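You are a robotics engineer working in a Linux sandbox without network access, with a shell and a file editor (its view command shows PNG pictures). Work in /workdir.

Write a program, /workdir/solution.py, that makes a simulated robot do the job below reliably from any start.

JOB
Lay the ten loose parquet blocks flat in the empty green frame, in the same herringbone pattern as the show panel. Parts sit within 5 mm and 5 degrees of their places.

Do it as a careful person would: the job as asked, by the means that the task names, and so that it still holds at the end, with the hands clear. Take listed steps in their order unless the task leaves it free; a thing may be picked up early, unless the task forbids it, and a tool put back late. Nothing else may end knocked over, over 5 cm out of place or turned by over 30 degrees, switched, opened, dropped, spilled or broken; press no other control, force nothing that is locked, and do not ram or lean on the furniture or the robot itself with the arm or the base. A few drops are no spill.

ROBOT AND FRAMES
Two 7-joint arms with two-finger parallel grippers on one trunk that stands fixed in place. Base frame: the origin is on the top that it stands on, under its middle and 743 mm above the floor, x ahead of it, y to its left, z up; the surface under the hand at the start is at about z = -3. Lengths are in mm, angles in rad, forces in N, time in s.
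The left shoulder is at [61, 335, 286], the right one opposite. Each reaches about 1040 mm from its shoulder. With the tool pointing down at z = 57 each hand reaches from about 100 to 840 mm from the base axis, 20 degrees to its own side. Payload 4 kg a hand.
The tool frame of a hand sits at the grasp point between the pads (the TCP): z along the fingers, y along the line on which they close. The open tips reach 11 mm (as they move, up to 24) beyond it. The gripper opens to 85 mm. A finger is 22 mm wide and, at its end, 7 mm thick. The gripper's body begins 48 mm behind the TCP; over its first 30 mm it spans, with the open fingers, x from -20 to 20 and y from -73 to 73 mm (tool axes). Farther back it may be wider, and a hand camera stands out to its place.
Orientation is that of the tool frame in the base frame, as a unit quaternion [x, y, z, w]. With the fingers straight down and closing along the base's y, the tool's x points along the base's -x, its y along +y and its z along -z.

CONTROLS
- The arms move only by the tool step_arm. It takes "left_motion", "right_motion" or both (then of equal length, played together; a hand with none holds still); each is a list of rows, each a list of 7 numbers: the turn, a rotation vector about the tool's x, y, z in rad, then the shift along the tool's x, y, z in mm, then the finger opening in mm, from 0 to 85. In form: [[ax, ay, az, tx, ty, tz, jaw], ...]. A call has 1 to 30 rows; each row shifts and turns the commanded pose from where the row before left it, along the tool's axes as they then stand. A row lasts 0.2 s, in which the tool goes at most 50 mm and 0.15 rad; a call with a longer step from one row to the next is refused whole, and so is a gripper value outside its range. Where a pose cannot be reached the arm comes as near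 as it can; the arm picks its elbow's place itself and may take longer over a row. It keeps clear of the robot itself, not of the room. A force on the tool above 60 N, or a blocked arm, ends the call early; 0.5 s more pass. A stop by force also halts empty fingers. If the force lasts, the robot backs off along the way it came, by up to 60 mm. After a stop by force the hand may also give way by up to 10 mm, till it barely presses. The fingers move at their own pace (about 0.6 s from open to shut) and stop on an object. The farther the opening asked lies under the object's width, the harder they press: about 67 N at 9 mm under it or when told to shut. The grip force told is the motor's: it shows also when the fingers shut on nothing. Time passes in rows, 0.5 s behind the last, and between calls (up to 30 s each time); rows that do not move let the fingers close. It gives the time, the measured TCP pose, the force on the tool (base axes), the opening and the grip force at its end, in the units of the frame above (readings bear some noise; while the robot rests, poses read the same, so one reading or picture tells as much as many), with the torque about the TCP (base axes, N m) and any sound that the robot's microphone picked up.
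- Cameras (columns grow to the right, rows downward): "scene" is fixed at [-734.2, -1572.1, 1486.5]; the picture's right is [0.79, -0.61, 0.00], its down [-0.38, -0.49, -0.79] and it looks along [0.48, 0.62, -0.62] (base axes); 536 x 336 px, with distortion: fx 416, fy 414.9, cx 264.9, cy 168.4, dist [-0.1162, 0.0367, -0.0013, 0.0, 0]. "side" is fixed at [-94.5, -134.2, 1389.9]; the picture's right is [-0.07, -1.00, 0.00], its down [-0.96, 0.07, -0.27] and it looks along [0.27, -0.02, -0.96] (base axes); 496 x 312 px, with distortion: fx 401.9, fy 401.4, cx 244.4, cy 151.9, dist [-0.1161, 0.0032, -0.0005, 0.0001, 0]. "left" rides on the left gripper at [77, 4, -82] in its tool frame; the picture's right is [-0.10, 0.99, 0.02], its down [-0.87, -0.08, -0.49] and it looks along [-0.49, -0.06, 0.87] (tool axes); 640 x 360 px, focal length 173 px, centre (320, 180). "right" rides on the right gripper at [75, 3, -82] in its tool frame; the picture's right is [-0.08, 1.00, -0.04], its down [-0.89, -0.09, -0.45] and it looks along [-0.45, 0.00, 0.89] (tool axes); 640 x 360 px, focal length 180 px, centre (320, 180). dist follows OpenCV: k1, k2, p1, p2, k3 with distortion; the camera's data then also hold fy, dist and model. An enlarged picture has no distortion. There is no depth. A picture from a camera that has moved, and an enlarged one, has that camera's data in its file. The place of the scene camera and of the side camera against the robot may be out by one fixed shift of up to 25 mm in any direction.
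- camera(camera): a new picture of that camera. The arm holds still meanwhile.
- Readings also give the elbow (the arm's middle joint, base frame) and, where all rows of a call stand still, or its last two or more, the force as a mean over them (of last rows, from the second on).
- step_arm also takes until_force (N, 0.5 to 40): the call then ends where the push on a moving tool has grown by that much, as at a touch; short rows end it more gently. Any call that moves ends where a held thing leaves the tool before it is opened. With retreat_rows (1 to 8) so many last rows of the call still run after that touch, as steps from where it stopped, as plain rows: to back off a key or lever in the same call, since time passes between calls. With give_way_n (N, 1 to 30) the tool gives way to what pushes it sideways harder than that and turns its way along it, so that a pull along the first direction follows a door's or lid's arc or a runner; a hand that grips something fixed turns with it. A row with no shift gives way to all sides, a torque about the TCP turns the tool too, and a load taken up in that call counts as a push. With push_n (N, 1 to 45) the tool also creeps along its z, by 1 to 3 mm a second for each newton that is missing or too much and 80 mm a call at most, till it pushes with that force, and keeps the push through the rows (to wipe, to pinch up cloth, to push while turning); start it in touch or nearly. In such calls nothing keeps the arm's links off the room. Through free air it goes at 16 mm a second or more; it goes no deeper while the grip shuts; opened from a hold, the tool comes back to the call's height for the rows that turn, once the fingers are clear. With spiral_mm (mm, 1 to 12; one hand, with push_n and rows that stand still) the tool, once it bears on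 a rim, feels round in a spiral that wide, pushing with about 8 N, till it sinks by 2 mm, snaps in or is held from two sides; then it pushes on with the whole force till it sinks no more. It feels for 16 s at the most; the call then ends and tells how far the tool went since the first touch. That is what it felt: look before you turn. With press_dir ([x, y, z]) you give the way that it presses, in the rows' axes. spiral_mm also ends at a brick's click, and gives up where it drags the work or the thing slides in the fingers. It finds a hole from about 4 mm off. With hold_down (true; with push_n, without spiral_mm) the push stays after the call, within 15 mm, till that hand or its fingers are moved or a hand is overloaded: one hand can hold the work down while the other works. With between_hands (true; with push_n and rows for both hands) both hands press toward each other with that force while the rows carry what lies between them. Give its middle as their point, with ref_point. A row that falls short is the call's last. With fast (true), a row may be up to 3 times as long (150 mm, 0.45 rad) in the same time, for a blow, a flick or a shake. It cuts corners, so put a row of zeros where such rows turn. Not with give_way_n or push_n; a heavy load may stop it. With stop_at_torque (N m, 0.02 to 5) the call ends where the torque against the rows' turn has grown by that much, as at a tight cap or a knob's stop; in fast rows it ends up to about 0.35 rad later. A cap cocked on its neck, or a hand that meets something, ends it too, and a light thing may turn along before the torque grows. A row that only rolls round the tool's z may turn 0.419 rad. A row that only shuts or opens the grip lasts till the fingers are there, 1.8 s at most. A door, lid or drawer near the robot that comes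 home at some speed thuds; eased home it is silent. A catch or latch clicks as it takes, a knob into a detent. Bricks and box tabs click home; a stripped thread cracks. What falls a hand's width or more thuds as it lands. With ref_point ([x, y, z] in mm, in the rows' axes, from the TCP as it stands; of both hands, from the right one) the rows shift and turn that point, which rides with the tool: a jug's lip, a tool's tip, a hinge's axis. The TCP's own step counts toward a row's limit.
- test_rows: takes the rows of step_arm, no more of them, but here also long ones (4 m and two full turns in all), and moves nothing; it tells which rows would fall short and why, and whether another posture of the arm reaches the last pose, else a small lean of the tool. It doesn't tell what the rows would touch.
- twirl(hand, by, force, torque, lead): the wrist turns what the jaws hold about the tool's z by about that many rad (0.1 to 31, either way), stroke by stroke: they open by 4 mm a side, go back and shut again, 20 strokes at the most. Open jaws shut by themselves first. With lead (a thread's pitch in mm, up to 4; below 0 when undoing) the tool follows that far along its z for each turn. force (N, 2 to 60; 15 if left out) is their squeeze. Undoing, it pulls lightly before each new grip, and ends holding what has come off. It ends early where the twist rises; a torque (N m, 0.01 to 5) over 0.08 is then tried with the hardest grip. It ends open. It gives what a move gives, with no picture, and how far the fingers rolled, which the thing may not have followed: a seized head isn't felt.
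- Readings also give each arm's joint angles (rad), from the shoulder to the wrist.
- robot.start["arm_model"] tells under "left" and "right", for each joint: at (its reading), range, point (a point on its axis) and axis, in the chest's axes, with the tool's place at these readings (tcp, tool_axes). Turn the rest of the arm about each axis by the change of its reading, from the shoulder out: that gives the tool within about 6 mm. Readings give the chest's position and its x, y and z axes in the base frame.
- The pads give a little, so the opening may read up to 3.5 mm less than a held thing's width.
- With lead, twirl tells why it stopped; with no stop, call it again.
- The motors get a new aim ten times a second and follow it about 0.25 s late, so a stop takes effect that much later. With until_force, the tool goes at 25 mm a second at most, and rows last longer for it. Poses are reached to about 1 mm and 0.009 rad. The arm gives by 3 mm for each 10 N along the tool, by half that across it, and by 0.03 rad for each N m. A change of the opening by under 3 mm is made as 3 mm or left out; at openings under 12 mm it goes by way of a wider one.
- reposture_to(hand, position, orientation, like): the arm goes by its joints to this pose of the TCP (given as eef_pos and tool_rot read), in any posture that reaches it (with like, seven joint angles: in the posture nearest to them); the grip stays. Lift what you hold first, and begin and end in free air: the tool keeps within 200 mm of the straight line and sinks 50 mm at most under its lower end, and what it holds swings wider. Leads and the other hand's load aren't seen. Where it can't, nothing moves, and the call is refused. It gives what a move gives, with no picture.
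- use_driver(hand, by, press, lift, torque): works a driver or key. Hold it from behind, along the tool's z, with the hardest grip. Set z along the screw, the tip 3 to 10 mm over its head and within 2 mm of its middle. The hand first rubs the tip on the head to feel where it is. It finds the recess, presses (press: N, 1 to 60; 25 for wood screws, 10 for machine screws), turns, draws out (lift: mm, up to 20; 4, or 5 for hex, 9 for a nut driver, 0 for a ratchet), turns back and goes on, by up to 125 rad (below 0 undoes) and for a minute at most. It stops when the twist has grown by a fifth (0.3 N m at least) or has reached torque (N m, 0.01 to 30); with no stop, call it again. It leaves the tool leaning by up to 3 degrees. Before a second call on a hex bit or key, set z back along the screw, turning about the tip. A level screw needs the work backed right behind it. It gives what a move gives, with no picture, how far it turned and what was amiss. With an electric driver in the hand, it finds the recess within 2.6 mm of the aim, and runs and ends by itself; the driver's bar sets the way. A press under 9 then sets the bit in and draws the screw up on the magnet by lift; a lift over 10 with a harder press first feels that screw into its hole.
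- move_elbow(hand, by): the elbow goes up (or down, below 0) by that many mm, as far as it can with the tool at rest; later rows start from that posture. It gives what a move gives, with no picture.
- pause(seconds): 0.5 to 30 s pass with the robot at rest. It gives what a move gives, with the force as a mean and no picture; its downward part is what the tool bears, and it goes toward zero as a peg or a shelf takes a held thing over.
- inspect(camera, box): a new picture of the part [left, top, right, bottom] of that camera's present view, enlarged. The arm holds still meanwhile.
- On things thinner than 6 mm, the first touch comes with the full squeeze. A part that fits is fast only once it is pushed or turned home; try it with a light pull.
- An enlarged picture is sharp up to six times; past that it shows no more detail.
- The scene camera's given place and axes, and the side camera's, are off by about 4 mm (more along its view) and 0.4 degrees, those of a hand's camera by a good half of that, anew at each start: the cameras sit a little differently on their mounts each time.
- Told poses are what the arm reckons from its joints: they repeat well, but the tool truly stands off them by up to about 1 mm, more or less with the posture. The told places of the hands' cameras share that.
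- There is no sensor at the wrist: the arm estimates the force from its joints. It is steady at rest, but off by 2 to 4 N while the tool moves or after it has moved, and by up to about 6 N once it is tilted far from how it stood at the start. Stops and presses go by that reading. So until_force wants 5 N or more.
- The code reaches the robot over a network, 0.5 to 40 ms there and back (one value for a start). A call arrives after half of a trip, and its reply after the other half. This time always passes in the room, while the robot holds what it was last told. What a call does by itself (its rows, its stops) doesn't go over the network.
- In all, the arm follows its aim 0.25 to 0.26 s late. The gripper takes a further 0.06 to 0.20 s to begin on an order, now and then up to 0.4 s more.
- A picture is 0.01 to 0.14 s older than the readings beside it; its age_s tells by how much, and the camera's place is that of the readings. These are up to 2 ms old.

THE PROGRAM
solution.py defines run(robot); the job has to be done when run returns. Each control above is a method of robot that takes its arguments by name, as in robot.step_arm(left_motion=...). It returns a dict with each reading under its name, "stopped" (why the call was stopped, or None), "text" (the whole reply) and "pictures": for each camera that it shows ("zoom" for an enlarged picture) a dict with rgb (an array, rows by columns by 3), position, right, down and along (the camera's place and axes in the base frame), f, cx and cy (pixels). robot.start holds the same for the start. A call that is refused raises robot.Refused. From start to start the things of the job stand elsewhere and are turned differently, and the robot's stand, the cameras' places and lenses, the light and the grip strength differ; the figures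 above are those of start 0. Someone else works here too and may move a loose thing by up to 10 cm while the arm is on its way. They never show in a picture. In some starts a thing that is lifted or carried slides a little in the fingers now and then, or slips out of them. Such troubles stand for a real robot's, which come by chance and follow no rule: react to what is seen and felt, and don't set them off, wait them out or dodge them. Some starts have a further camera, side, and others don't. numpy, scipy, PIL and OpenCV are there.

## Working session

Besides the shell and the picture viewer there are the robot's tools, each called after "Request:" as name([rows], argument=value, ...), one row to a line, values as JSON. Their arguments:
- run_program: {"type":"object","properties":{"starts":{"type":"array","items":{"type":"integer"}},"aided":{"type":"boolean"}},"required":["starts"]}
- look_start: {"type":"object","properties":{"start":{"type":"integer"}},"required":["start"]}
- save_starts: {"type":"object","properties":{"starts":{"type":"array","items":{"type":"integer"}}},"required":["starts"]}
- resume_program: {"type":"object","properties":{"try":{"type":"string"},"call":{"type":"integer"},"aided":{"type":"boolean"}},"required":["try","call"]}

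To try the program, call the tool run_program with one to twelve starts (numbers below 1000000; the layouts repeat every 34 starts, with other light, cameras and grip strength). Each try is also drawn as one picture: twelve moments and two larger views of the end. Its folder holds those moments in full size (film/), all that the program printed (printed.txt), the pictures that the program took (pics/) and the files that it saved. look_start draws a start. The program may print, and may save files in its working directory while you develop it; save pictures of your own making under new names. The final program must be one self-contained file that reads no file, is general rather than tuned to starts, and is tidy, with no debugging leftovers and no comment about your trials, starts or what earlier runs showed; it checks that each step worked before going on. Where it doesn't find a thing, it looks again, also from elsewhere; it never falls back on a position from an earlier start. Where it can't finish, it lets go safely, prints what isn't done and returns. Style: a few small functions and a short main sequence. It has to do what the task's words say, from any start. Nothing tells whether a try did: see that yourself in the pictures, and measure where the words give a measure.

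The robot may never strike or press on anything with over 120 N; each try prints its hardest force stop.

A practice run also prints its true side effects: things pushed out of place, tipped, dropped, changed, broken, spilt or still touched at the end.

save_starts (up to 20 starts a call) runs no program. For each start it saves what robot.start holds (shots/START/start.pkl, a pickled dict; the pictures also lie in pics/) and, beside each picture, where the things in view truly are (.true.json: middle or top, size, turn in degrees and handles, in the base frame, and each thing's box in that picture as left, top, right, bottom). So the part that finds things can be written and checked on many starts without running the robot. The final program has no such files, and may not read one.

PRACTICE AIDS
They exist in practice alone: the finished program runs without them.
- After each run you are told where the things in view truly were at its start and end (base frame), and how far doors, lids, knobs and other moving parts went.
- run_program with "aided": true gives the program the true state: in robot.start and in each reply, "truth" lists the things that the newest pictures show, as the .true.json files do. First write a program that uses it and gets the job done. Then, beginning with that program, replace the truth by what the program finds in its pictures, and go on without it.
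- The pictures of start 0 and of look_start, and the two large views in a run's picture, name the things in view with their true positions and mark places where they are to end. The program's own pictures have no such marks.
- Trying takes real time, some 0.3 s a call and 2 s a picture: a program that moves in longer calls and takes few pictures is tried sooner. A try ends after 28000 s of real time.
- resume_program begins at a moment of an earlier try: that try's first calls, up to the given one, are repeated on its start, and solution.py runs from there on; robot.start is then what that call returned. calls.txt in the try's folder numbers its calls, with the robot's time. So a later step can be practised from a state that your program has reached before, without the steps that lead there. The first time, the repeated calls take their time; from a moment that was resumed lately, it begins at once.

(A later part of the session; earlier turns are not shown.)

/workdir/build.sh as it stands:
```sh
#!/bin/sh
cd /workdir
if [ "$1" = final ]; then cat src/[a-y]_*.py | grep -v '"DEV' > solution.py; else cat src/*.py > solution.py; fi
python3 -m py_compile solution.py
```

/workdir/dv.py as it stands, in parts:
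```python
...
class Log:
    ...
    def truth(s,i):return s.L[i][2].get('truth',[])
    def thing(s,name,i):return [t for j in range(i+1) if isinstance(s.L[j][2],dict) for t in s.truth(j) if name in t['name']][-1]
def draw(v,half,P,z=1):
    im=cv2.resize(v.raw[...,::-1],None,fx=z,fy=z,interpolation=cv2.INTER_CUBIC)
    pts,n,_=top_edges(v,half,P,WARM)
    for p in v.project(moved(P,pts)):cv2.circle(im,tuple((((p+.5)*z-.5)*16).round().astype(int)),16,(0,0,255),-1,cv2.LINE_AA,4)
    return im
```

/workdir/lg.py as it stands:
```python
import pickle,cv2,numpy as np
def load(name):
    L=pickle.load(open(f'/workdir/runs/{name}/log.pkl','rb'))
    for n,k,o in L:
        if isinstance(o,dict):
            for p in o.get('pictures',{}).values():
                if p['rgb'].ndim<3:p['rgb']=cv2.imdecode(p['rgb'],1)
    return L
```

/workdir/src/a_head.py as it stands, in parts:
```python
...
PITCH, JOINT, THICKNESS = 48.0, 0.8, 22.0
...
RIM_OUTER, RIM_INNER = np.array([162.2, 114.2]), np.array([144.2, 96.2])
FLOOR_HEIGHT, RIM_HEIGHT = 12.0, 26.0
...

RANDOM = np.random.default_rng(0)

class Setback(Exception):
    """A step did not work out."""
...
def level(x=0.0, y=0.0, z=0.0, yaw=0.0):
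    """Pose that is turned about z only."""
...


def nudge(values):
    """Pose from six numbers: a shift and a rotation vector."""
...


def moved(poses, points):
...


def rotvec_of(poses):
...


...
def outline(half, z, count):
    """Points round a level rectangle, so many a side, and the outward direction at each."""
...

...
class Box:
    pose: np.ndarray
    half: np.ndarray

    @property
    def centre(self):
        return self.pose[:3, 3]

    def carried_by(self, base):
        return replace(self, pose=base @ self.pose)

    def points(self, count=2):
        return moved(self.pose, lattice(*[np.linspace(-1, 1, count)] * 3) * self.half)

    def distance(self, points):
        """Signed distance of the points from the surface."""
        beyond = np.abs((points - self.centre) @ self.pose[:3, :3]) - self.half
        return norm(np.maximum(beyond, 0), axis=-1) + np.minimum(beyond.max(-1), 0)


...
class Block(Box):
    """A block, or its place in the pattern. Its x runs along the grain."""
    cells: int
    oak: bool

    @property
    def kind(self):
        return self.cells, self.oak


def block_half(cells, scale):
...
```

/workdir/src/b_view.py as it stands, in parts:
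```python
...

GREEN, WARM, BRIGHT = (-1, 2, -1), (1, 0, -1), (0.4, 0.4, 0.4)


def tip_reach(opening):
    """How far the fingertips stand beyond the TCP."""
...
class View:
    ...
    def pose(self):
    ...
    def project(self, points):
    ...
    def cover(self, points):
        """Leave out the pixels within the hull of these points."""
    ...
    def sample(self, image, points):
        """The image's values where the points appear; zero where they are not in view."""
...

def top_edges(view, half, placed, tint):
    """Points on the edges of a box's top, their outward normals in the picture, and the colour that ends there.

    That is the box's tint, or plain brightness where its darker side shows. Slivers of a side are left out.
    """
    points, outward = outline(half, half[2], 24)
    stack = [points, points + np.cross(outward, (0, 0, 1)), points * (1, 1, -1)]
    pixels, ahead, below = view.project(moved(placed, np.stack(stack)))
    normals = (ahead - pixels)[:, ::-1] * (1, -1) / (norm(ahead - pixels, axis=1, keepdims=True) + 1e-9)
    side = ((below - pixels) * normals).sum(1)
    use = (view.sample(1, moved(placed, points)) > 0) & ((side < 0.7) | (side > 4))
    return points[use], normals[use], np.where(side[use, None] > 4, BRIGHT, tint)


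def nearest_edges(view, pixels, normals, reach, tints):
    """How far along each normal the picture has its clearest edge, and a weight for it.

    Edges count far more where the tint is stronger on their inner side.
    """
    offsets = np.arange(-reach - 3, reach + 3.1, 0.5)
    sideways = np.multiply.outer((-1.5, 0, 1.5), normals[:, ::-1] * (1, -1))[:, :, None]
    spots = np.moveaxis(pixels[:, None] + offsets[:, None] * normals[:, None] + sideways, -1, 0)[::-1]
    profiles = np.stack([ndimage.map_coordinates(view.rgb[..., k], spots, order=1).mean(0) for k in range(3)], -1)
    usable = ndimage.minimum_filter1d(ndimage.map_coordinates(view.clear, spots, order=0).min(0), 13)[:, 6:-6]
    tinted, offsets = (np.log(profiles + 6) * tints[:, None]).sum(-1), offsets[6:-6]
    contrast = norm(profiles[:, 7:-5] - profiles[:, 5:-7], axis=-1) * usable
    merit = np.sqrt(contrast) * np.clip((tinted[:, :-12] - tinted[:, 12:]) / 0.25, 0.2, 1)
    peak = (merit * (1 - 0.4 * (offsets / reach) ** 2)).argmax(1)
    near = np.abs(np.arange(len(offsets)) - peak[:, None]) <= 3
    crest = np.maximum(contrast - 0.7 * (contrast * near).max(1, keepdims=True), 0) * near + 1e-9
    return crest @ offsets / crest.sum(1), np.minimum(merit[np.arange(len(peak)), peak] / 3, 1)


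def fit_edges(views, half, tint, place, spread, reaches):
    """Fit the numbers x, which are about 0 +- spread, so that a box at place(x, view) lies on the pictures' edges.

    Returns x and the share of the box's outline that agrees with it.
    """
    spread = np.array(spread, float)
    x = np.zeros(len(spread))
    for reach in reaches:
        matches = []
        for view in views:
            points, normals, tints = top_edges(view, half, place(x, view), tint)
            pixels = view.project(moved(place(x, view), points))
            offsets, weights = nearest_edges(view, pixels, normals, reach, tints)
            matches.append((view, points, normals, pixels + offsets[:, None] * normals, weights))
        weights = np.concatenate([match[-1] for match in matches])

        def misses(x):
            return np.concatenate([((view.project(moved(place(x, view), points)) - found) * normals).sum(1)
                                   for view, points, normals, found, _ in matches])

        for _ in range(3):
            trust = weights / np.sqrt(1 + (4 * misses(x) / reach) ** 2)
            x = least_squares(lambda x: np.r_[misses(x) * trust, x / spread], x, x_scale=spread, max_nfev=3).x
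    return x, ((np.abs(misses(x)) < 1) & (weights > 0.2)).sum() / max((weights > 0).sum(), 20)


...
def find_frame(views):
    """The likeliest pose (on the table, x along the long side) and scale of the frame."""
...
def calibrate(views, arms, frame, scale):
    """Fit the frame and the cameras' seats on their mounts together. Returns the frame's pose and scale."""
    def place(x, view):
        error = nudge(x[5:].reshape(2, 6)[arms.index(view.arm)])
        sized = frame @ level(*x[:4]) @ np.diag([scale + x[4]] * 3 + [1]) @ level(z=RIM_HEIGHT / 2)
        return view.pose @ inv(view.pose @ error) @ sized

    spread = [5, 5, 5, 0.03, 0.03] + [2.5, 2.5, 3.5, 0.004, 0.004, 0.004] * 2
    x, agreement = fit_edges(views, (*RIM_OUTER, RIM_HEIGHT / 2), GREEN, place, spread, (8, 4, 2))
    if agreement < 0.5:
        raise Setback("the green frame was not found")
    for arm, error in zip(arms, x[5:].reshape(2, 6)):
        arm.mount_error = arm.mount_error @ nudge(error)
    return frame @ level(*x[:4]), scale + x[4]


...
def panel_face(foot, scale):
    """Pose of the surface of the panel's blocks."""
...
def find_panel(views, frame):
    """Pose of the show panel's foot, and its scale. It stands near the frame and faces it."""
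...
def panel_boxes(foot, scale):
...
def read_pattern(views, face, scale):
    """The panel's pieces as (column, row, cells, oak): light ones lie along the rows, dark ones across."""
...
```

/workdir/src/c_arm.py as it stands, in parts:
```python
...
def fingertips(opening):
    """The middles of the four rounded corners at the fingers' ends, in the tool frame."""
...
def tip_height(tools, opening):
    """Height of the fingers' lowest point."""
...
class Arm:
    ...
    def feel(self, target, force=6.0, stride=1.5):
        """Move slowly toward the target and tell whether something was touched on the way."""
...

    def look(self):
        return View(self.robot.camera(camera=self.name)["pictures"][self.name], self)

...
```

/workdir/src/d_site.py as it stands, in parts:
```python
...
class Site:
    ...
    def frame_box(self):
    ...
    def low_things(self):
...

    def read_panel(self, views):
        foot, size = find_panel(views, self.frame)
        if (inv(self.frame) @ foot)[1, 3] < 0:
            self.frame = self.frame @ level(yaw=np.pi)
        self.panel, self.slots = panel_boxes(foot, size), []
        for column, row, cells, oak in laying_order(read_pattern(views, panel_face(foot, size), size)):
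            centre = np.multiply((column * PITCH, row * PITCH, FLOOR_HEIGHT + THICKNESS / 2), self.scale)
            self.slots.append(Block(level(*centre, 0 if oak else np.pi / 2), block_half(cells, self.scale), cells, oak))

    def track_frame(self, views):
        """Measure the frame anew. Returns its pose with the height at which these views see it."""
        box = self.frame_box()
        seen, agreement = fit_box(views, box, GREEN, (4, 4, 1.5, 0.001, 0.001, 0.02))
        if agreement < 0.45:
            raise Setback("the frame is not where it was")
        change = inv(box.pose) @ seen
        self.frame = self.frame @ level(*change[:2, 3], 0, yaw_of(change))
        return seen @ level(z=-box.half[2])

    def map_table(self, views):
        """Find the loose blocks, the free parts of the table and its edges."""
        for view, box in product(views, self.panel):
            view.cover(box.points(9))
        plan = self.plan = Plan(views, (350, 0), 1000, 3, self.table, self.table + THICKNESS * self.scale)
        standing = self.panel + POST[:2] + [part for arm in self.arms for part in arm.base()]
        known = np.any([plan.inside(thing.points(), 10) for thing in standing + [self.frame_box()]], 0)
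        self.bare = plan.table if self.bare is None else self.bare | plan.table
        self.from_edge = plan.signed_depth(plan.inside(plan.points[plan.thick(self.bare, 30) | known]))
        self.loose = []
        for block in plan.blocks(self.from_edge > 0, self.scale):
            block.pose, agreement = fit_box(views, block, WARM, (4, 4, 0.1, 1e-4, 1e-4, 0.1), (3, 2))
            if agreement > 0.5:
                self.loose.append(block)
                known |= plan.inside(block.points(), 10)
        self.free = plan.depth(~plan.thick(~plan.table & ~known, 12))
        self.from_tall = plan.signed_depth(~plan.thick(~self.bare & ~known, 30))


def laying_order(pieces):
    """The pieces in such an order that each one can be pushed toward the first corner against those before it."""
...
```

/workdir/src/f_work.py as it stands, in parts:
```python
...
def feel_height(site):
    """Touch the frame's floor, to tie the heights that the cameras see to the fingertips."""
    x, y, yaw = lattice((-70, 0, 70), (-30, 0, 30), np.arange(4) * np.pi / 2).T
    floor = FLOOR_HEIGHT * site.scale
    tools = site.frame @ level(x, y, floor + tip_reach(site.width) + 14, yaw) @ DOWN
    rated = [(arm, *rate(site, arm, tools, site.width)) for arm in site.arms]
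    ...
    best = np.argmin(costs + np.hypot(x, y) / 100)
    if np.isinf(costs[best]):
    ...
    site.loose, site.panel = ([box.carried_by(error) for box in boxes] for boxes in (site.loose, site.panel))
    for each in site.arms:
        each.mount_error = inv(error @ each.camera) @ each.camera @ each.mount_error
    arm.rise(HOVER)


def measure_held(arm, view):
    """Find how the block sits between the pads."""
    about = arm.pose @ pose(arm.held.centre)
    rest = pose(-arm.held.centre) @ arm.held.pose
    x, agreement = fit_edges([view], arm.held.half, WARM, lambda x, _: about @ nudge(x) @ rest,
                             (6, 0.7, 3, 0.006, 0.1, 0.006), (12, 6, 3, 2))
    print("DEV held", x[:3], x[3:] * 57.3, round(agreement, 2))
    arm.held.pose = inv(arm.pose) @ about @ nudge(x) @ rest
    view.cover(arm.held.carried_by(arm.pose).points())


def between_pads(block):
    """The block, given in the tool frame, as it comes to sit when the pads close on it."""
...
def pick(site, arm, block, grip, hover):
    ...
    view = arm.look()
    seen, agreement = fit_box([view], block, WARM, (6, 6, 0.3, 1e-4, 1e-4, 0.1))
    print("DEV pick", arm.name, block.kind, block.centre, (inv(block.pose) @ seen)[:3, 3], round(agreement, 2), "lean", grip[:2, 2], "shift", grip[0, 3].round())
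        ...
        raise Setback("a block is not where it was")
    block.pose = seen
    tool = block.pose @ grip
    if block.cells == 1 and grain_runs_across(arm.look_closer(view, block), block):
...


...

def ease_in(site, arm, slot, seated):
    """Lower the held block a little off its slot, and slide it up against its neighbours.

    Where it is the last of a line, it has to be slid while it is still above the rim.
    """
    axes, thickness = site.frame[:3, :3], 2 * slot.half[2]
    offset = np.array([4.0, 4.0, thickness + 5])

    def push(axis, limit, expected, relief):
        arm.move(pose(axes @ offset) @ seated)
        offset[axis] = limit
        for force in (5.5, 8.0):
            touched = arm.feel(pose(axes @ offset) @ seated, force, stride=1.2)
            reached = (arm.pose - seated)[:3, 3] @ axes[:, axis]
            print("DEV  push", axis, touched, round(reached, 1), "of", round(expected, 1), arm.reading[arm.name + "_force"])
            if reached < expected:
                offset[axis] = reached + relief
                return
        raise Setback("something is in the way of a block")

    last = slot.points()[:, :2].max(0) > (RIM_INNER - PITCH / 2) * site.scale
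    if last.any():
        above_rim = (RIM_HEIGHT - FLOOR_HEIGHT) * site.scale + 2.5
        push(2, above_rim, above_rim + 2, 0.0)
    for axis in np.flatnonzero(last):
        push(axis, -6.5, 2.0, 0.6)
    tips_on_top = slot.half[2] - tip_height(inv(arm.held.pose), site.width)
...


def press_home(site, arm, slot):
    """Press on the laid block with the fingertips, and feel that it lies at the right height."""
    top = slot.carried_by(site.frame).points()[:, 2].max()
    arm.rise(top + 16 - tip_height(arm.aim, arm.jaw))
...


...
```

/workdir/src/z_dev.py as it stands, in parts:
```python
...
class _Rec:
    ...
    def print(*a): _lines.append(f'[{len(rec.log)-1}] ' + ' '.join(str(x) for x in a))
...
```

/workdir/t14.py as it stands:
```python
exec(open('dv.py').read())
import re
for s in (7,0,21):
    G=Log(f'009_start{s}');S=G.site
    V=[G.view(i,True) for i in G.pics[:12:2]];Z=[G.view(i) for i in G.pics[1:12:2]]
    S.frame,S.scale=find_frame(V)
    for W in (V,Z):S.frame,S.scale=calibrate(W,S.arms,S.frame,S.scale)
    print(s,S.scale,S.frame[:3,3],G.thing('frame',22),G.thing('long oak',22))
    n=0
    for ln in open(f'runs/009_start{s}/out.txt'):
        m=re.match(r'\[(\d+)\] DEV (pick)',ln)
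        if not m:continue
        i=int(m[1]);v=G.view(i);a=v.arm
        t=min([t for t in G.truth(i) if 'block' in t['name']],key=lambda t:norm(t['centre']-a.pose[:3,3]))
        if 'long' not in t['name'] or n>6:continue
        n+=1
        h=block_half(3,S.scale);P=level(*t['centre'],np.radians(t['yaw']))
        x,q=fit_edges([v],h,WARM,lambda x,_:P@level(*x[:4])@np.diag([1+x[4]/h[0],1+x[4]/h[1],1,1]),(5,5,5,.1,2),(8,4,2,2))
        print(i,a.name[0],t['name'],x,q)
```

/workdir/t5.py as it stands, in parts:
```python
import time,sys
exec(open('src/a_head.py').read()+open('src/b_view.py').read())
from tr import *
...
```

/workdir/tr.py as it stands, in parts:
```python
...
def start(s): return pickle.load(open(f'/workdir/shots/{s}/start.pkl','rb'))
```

View /workdir/v/m.png

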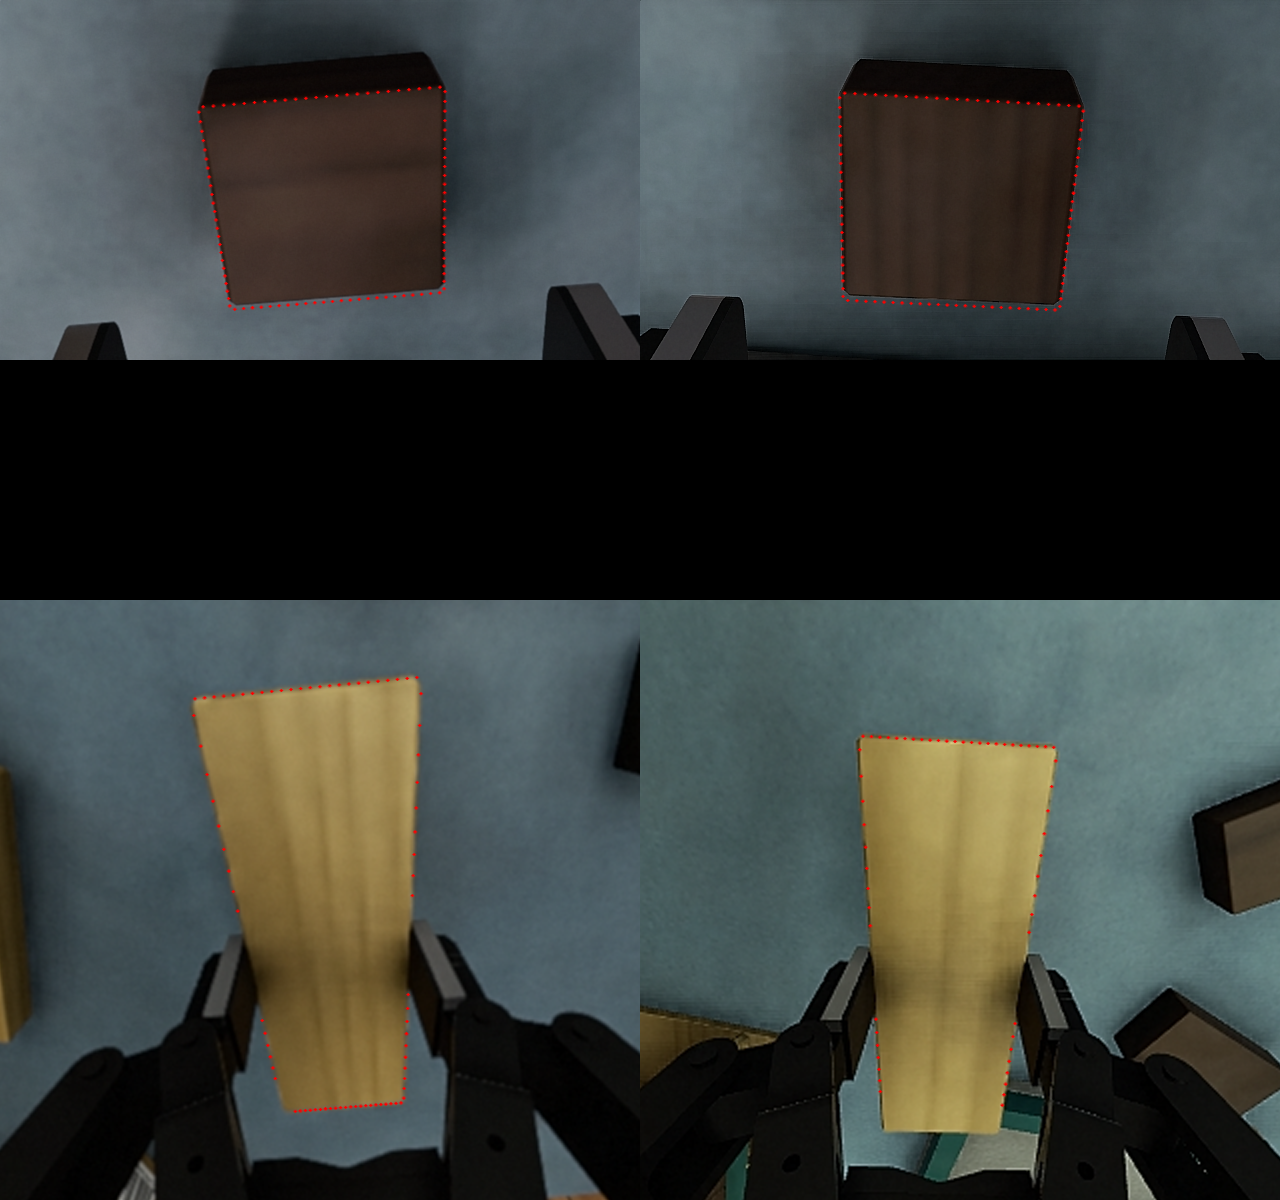

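```bash
cd /workdir
python3 - <<'E'
import re
def sub(f,a,b,n=1):
    s=open('src/'+f).read();assert s.count(a)>=1,(f,a);open('src/'+f,'w').write(s.replace(a,b))
def fn(f,name,new):
    s=open('src/'+f).read();m=re.search(r'^( *)def '+name+r'\(.*?(?=^\n+(?:\1)?(?:def |class |@|# --)|\Z)',s,re.S|re.M);assert m,name
    open('src/'+f,'w').write(s[:m.start()]+new.lstrip('\n')+(s[m.end():] or '\n\n'))
open('ed.py','w').write('''import re
def sub(f,a,b):
    s=open('src/'+f).read();assert s.count(a)>=1,(f,a);open('src/'+f,'w').write(s.replace(a,b))
def fn(f,name,new):
    L=open('src/'+f).read().split('\\n');i=[k for k,l in enumerate(L) if re.match(r' *(def|class) '+name+r'[(:]',l)];assert len(i)==1,(name,i);i=i[0]
    ind=len(L[i])-len(L[i].lstrip());j=i+1
    while j<len(L) and (not L[j].strip() or len(L[j])-len(L[j].lstrip())>ind):j+=1
    while not L[j-1].strip():j-=1
    new=new.strip('\\n').split('\\n') if new.strip() else []
    if not new:
        while j<len(L)-1 and not L[j].strip():j+=1
    open('src/'+f,'w').write('\\n'.join(L[:i]+new+L[j:]))
''')
E
python3 - <<'E'
from ed import *
sub('a_head.py','RANDOM = np','GREEN, WARM, BRIGHT = (-1, 2, -1), (1, 0, -1), (0.4, 0.4, 0.4)\nRANDOM = np')
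sub('b_view.py','GREEN, WARM, BRIGHT = (-1, 2, -1), (1, 0, -1), (0.4, 0.4, 0.4)\n\n\n','')
sub('a_head.py','''    half: np.ndarray

''','''    half: np.ndarray
    tint, bevel = GREEN, 0.0

''')
sub('a_head.py','''    oak: bool

''','''    oak: bool
    tint, bevel = WARM, 1.0

''')
fn('b_view.py','top_edges','''
def top_edges(view, box, placed):
    """Points on the edges of a box's top, with their outward normals and pixels a mm in the picture, and their tints.

    Brightness is the tint where the box's darker side shows. Slivers of a side are left out.
    """
    points, outward = outline(box.half, box.half[2], 24)
    stack = [points, points + np.cross(outward, (0, 0, 1)), points + outward, points - (0, 0, 1)]
    pixels, ahead, *beside = view.project(moved(placed, np.stack(stack)))
    normals = (ahead - pixels)[:, ::-1] * (1, -1) / (norm(ahead - pixels, axis=1, keepdims=True) + 1e-9)
    out, down = ((beside - pixels) * normals).sum(2)
    side = down[:, None] * 2 * box.half[2]
    use = (view.sample(1, moved(placed, points)) > 0) & ((side < 0.7) | (side > 4))[:, 0]
    points -= outward * box.bevel * np.where(side > 4, 1, 0.4)
    return points[use], normals[use], np.hypot(out, down / 2)[use], np.where(side > 4, BRIGHT, box.tint)[use]
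''')
sub('b_view.py','''    offsets = np.arange(-reach - 3, reach + 3.1, 0.5)
''','''    offsets = np.arange(-reach.max(initial=2) - 3, reach.max(initial=2) + 3.1, 0.5)
''')
sub('b_view.py','''    peak = (merit * (1 - 0.4 * (offsets / reach) ** 2)).argmax(1)
''','''    away = np.abs(offsets / reach[:, None])
    peak = (merit * (1 - 0.4 * away ** 2) * (away < 1.1)).argmax(1)
''')
fn('b_view.py','fit_edges','''
def fit_edges(views, box, place, spread, reaches):
    """Fit the numbers x, which are about 0 +- spread, so that a box at place(x, view) lies on the pictures' edges.

    Edges are sought within each reach in turn. Returns x and the share of the box's outline that agrees with it.
    """
    spread = np.array(spread, float)
    x = np.zeros(len(spread))
    for reach in reaches:
        matches, weights, spans = [], [], []
        for view in views:
            points, normals, zoom, tints = top_edges(view, box, place(x, view))
            pixels, span = view.project(moved(place(x, view), points)), np.clip(reach * zoom, 2, 30)
            offsets, weight = nearest_edges(view, pixels, normals, span, tints)
            matches.append((view, points, normals, pixels + offsets[:, None] * normals))
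            weights, spans = np.r_[weights, weight], np.r_[spans, span]

        def misses(x):
            return np.concatenate([((view.project(moved(place(x, view), points)) - found) * normals).sum(1)
                                   for view, points, normals, found in matches])

        for _ in range(3):
            trust = weights / np.sqrt(1 + (4 * misses(x) / spans) ** 2)
            x = least_squares(lambda x: np.r_[misses(x) * trust, x / spread], x, x_scale=spread, max_nfev=3).x
    return x, ((np.abs(misses(x)) < spans / 2) & (weights > 0.2)).sum() / max((weights > 0).sum(), 20)
''')
sub('b_view.py','''    x, agreement = fit_edges(views, (*RIM_OUTER, RIM_HEIGHT / 2), GREEN, place, spread, (8, 4, 2))''','''    x, agreement = fit_edges(views, Box(level(), np.r_[RIM_OUTER, RIM_HEIGHT / 2]), place, spread, (12, 6, 3, 1))''')
fn('b_view.py','fit_box','''
def fit_box(views, box, spread, reaches=(10, 5, 2, 1)):
    """The pose near the box's own that fits the views best, and the share of its outline that agrees."""
    x, agreement = fit_edges(views, box, lambda x, _: box.pose @ nudge(x), spread, reaches)
    return box.pose @ nudge(x), agreement
''')
sub('d_site.py','fit_box(views, box, GREEN, (4, 4, 1.5, 0.001, 0.001, 0.02))','fit_box(views, box, (4, 4, 1.5, 0.001, 0.001, 0.02))')
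sub('d_site.py','fit_box(views, block, WARM, (4, 4, 0.1, 1e-4, 1e-4, 0.1), (3, 2))','fit_box(views, block, (4, 4, 0.1, 1e-4, 1e-4, 0.1), (9, 5))')
fn('f_work.py','measure_held','''
def measure_held(arm, view):
    """Find how the block sits between the pads."""
    about = arm.pose @ pose(arm.held.centre)
    rest = pose(-arm.held.centre) @ arm.held.pose
    x, agreement = fit_edges([view], arm.held, lambda x, _: about @ nudge(x) @ rest,
                             (6, 0.7, 3, 0.006, 0.1, 0.006), (8, 4, 2, 1))
    print("DEV held", x[:3], x[3:] * 57.3, round(agreement, 2))
    arm.held.pose = inv(arm.pose) @ about @ nudge(x) @ rest
    view.cover(arm.held.carried_by(arm.pose).points())
''')
s=open('dv.py').read().replace('def draw(v,half,P,z=1):','def draw(v,b,P=None,z=1):\n    P=b.pose if P is None else P').replace('pts,n,_=top_edges(v,half,P,WARM)','pts=top_edges(v,b,P)[0]');open('dv.py','w').write(s)
E
cat > t13.py <<'E'
exec(open('dv.py').read())
import re
for st in (7,0,21):
  G=Log(f'009_start{st}');S=G.site
  V=[G.view(i,True) for i in G.pics[:12:2]];Z=[G.view(i) for i in G.pics[1:12:2]]
  S.frame,S.scale=find_frame(V)
  for W in (V,Z):S.frame,S.scale=calibrate(W,S.arms,S.frame,S.scale)
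  S.read_panel(V)
  print(S.frame[:3,3],S.scale,*[np.r_[a.mount_error[:3,3],rotvec_of(a.mount_error)*1e3] for a in S.arms])
  for ln in open(f'runs/009_start{st}/out.txt'):
    m=re.match(r'\[(\d+)\] DEV (held)',ln)
    if not m:continue
    i=int(m[1]);v=G.view(i);a=v.arm
    t=min([t for t in G.truth(i) if 'block' in t['name']],key=lambda t:norm(t['centre']-a.pose[:3,3]))
    cells=1 if 'square' in t['name'] else 2 if 'short' in t['name'] else 3
    b=Block(level(*t['centre'],np.radians(t['yaw'])),block_half(cells,S.scale),cells,'smoked' not in t['name'])
    a.held=between_pads(b.carried_by(inv(a.pose)));pr=print;o=[];print=lambda*x:o.extend(x)
    measure_held(a,v);print=pr
    f=[t for t in G.truth(i) if 'frame' in t['name']]
    if f and norm((f[0]['centre']-a.pose[:3,3])[:2])<170:
        S.frame=level(*f[0]['centre'][:2],f[0]['centre'][2]-13*S.scale,np.radians(f[0]['yaw']));bx=S.frame_box()
        p,qq=fit_box([v],bx,(4,4,1.5,.001,.001,.02))
        print(i,a.name[0],b.kind,((a.pose@a.held.pose)[:3,3]-t['centre']-p[:3,3]+bx.centre)@a.pose[:3,:3],o[2].round(1),t['tilt'],o[3],round(qq,2))
E
python3 t13.py
```

```text
[289.35  -8.89  -2.12] 1.0772256536813822 [-1.4  -0.73 -2.94  2.32 -2.71  4.29] [-0.45 -1.72  0.8  -0.88  1.84 -1.27]
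38 r (3, True) [ 0.76 -0.32  1.15] [-0.   1.1 -0.1] 0 0.88 0.98
62 r (3, False) [ 1.52  0.86 -0.43] [-0.   0.4 -0. ] 0 0.85 0.94
93 r (1, False) [ 0.37 -0.17 -0.24] [-0. -2.  0.] 2 0.95 0.97
133 l (1, False) [-1.11  0.58  0.53] [-0.  -2.4  0. ] 3 0.74 0.93
157 l (3, True) [-2.12  0.09  0.1 ] [-0.   0.4 -0.2] 0 0.92 1.0
218 l (3, True) [-1.47  0.49  0.78] [-0. -1.  0.] 0 0.84 1.0
260 r (3, True) [ 0.57  0.01 -0.28] [-0.  -0.1 -0.1] 0 0.89 1.0
287 r (2, False) [ 0.26 -0.2   0.46] [-0.   0.3  0. ] 1 0.81 0.91
329 l (2, False) [ 0.25 -0.14 -1.04] [-0.1 -1.4 -0.1] 0 0.91 0.98
359 r (2, False) [ 1.14 -0.25 -0.75] [-0.1  0.2  0.1] 0 0.95 0.97
399 r (2, False) [-0.61  0.   -0.75] [-0.   2.4 -0.1] 2 0.91 0.98
426 r (3, True) [0.09 0.38 0.38] [-0.   0.8 -0.1] 1 0.83 1.0
452 r (1, False) [0.31 0.04 0.35] [-0.1  4.7  0.1] 5 0.87 1.0
496 r (1, False) [ 0.49 -0.7   0.92] [-0.1 -2.5  0. ] 2 0.81 0.97
522 r (3, False) [ 0.07 -0.24 -0.22] [-0.   0.9  0.1] 0 0.86 0.97
550 r (3, True) [-0.28  0.3   2.13] [ 0.   0.4 -0. ] 0 0.94 0.84
595 r (3, True) [0.5  0.03 0.67] [-0.   0.1  0.1] 0 0.9 0.98
[ 287.22 -116.37   -0.88] 0.957225843248692 [ 3.56 -0.57  0.59  1.88 -4.3   0.07] [ 0.3   0.71 -1.92 -2.22 -4.67  1.49]
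56 l (3, True) [0.1  0.5  0.77] [ 0.  -0.1  0.1] 0 0.75 0.97
80 l (3, False) [ 0.73 -0.13  0.04] [0.  0.6 0.1] 1 0.81 0.97
[394.29 291.87  -1.82] 0.9709906910925201 [-0.32 -0.3   2.36  1.49 -2.    0.4 ] [-1.6  -1.26 -1.18 -0.69 -2.31 -4.46]
```

```bash
cd /workdir && python3 - <<'E'
from ed import *
fn('d_site.py','read_panel','''
    def read_panel(self, views):
        foot, size = find_panel(views, self.frame)
        if (inv(self.frame) @ foot)[1, 3] < 0:
            self.frame = self.frame @ level(yaw=np.pi)
        self.panel = panel_boxes(foot, size)
        self.slots = packed(laying_order(read_pattern(views, panel_face(foot, size), size)), self.scale)
''')
s=open('src/d_site.py').read()
s+='''def packed(pieces, scale):
    """The pieces' slots in the frame, each pushed up against the rim or the ones before it."""
    slots = []
    for column, row, cells, oak in pieces:
        centre = np.multiply((column * PITCH, row * PITCH, FLOOR_HEIGHT + THICKNESS / 2), scale)
        slot = Block(level(*centre, 0 if oak else np.pi / 2), block_half(cells, scale), cells, oak)
        (low, high), stop = slot.bounds(), -RIM_INNER * scale
        for other_low, other_high in (other.bounds() for other in slots):
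            overlap = np.minimum(high, other_high) - np.maximum(low, other_low)
            stop = np.where(overlap[1::-1] > PITCH / 2, np.maximum(stop, other_high[:2]), stop)
        slots.append(slot.carried_by(level(*stop - low[:2])))
    return slots


'''
open('src/d_site.py','w').write(s)
sub('a_head.py','''    def distance(self, points):
        """Signed''','''    def bounds(self):
        return self.points().min(0), self.points().max(0)

    def distance(self, points):
        """Signed''')
sub('c_arm.py','''    def look(self):''','''    def lift_camera(self, height):
        """Correct the camera's seat, so that what it sees now comes out higher by this much."""
        camera = self.pose @ self.camera
        self.mount_error = inv(camera) @ level(z=height) @ camera @ self.mount_error

    def look(self):''')
sub('f_work.py','''    for each in site.arms:
        each.mount_error = inv(error @ each.camera) @ each.camera @ each.mount_error
''','''    for each in site.arms:
        each.lift_camera(error[2, 3])
''')
sub('f_work.py','''fit_box([view], block, WARM, (6, 6, 0.3, 1e-4, 1e-4, 0.1))''','''fit_box([view], block, (6, 6, 1, 1e-4, 1e-4, 0.1))''')
sub('f_work.py','''    block.pose = seen
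''','''    arm.lift_camera(0.6 * (block.pose - seen)[2, 3])
    block.pose = level(z=(block.pose - seen)[2, 3]) @ seen
''')
fn('f_work.py','ease_in','''
def ease_in(site, arm, slot, seated):
    """Lower the held block a little off its slot, and slide it up against its neighbours.

    Where it is the last of a line, it is slid while still above the rim, and then sunk in the middle of the gap.
    """
    def shift_to(x, y, z):
        arm.feel(pose(site.frame[:3, :3] @ (x, y, z)) @ seated, force=10)
        reached = (arm.pose - seated)[:3, 3] @ site.frame[:3, :3]
        print("DEV  shift", np.array([x, y, z]), reached, arm.reading["stopped"], arm.reading[arm.name + "_force"])
        if (reached - (max(x, 0), max(y, 0), z)).max() > 2.5:
            raise Setback("something is in the way of a block")
        return reached[:2]

    tips = moved(seated, fingertips(site.width))
    ledge = max(thing.bounds()[1][2] for thing in site.low_things() if thing.distance(tips).min() < 22)
    release = max(ledge + 1.8 - tip_height(seated, site.width), 2.5)
    play = RIM_INNER * site.scale - slot.bounds()[1][:2]
    last = play < PITCH / 2
    sliding = max(release, last.any() * ((RIM_HEIGHT - FLOOR_HEIGHT) * site.scale + 3))
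    shift_to(10, 10, sliding)
    contact = shift_to(*np.where(last, -2.0, -0.7), sliding)
    eased = contact + np.where(last, play / 2, 0.3)
    for height in sorted({sliding, release}, reverse=True):
        shift_to(*eased, height)
''')
sub('f_work.py','top = slot.carried_by(site.frame).points()[:, 2].max()','top = slot.carried_by(site.frame).bounds()[1][2]')
E
./build.sh
```

```text
(no output)
```

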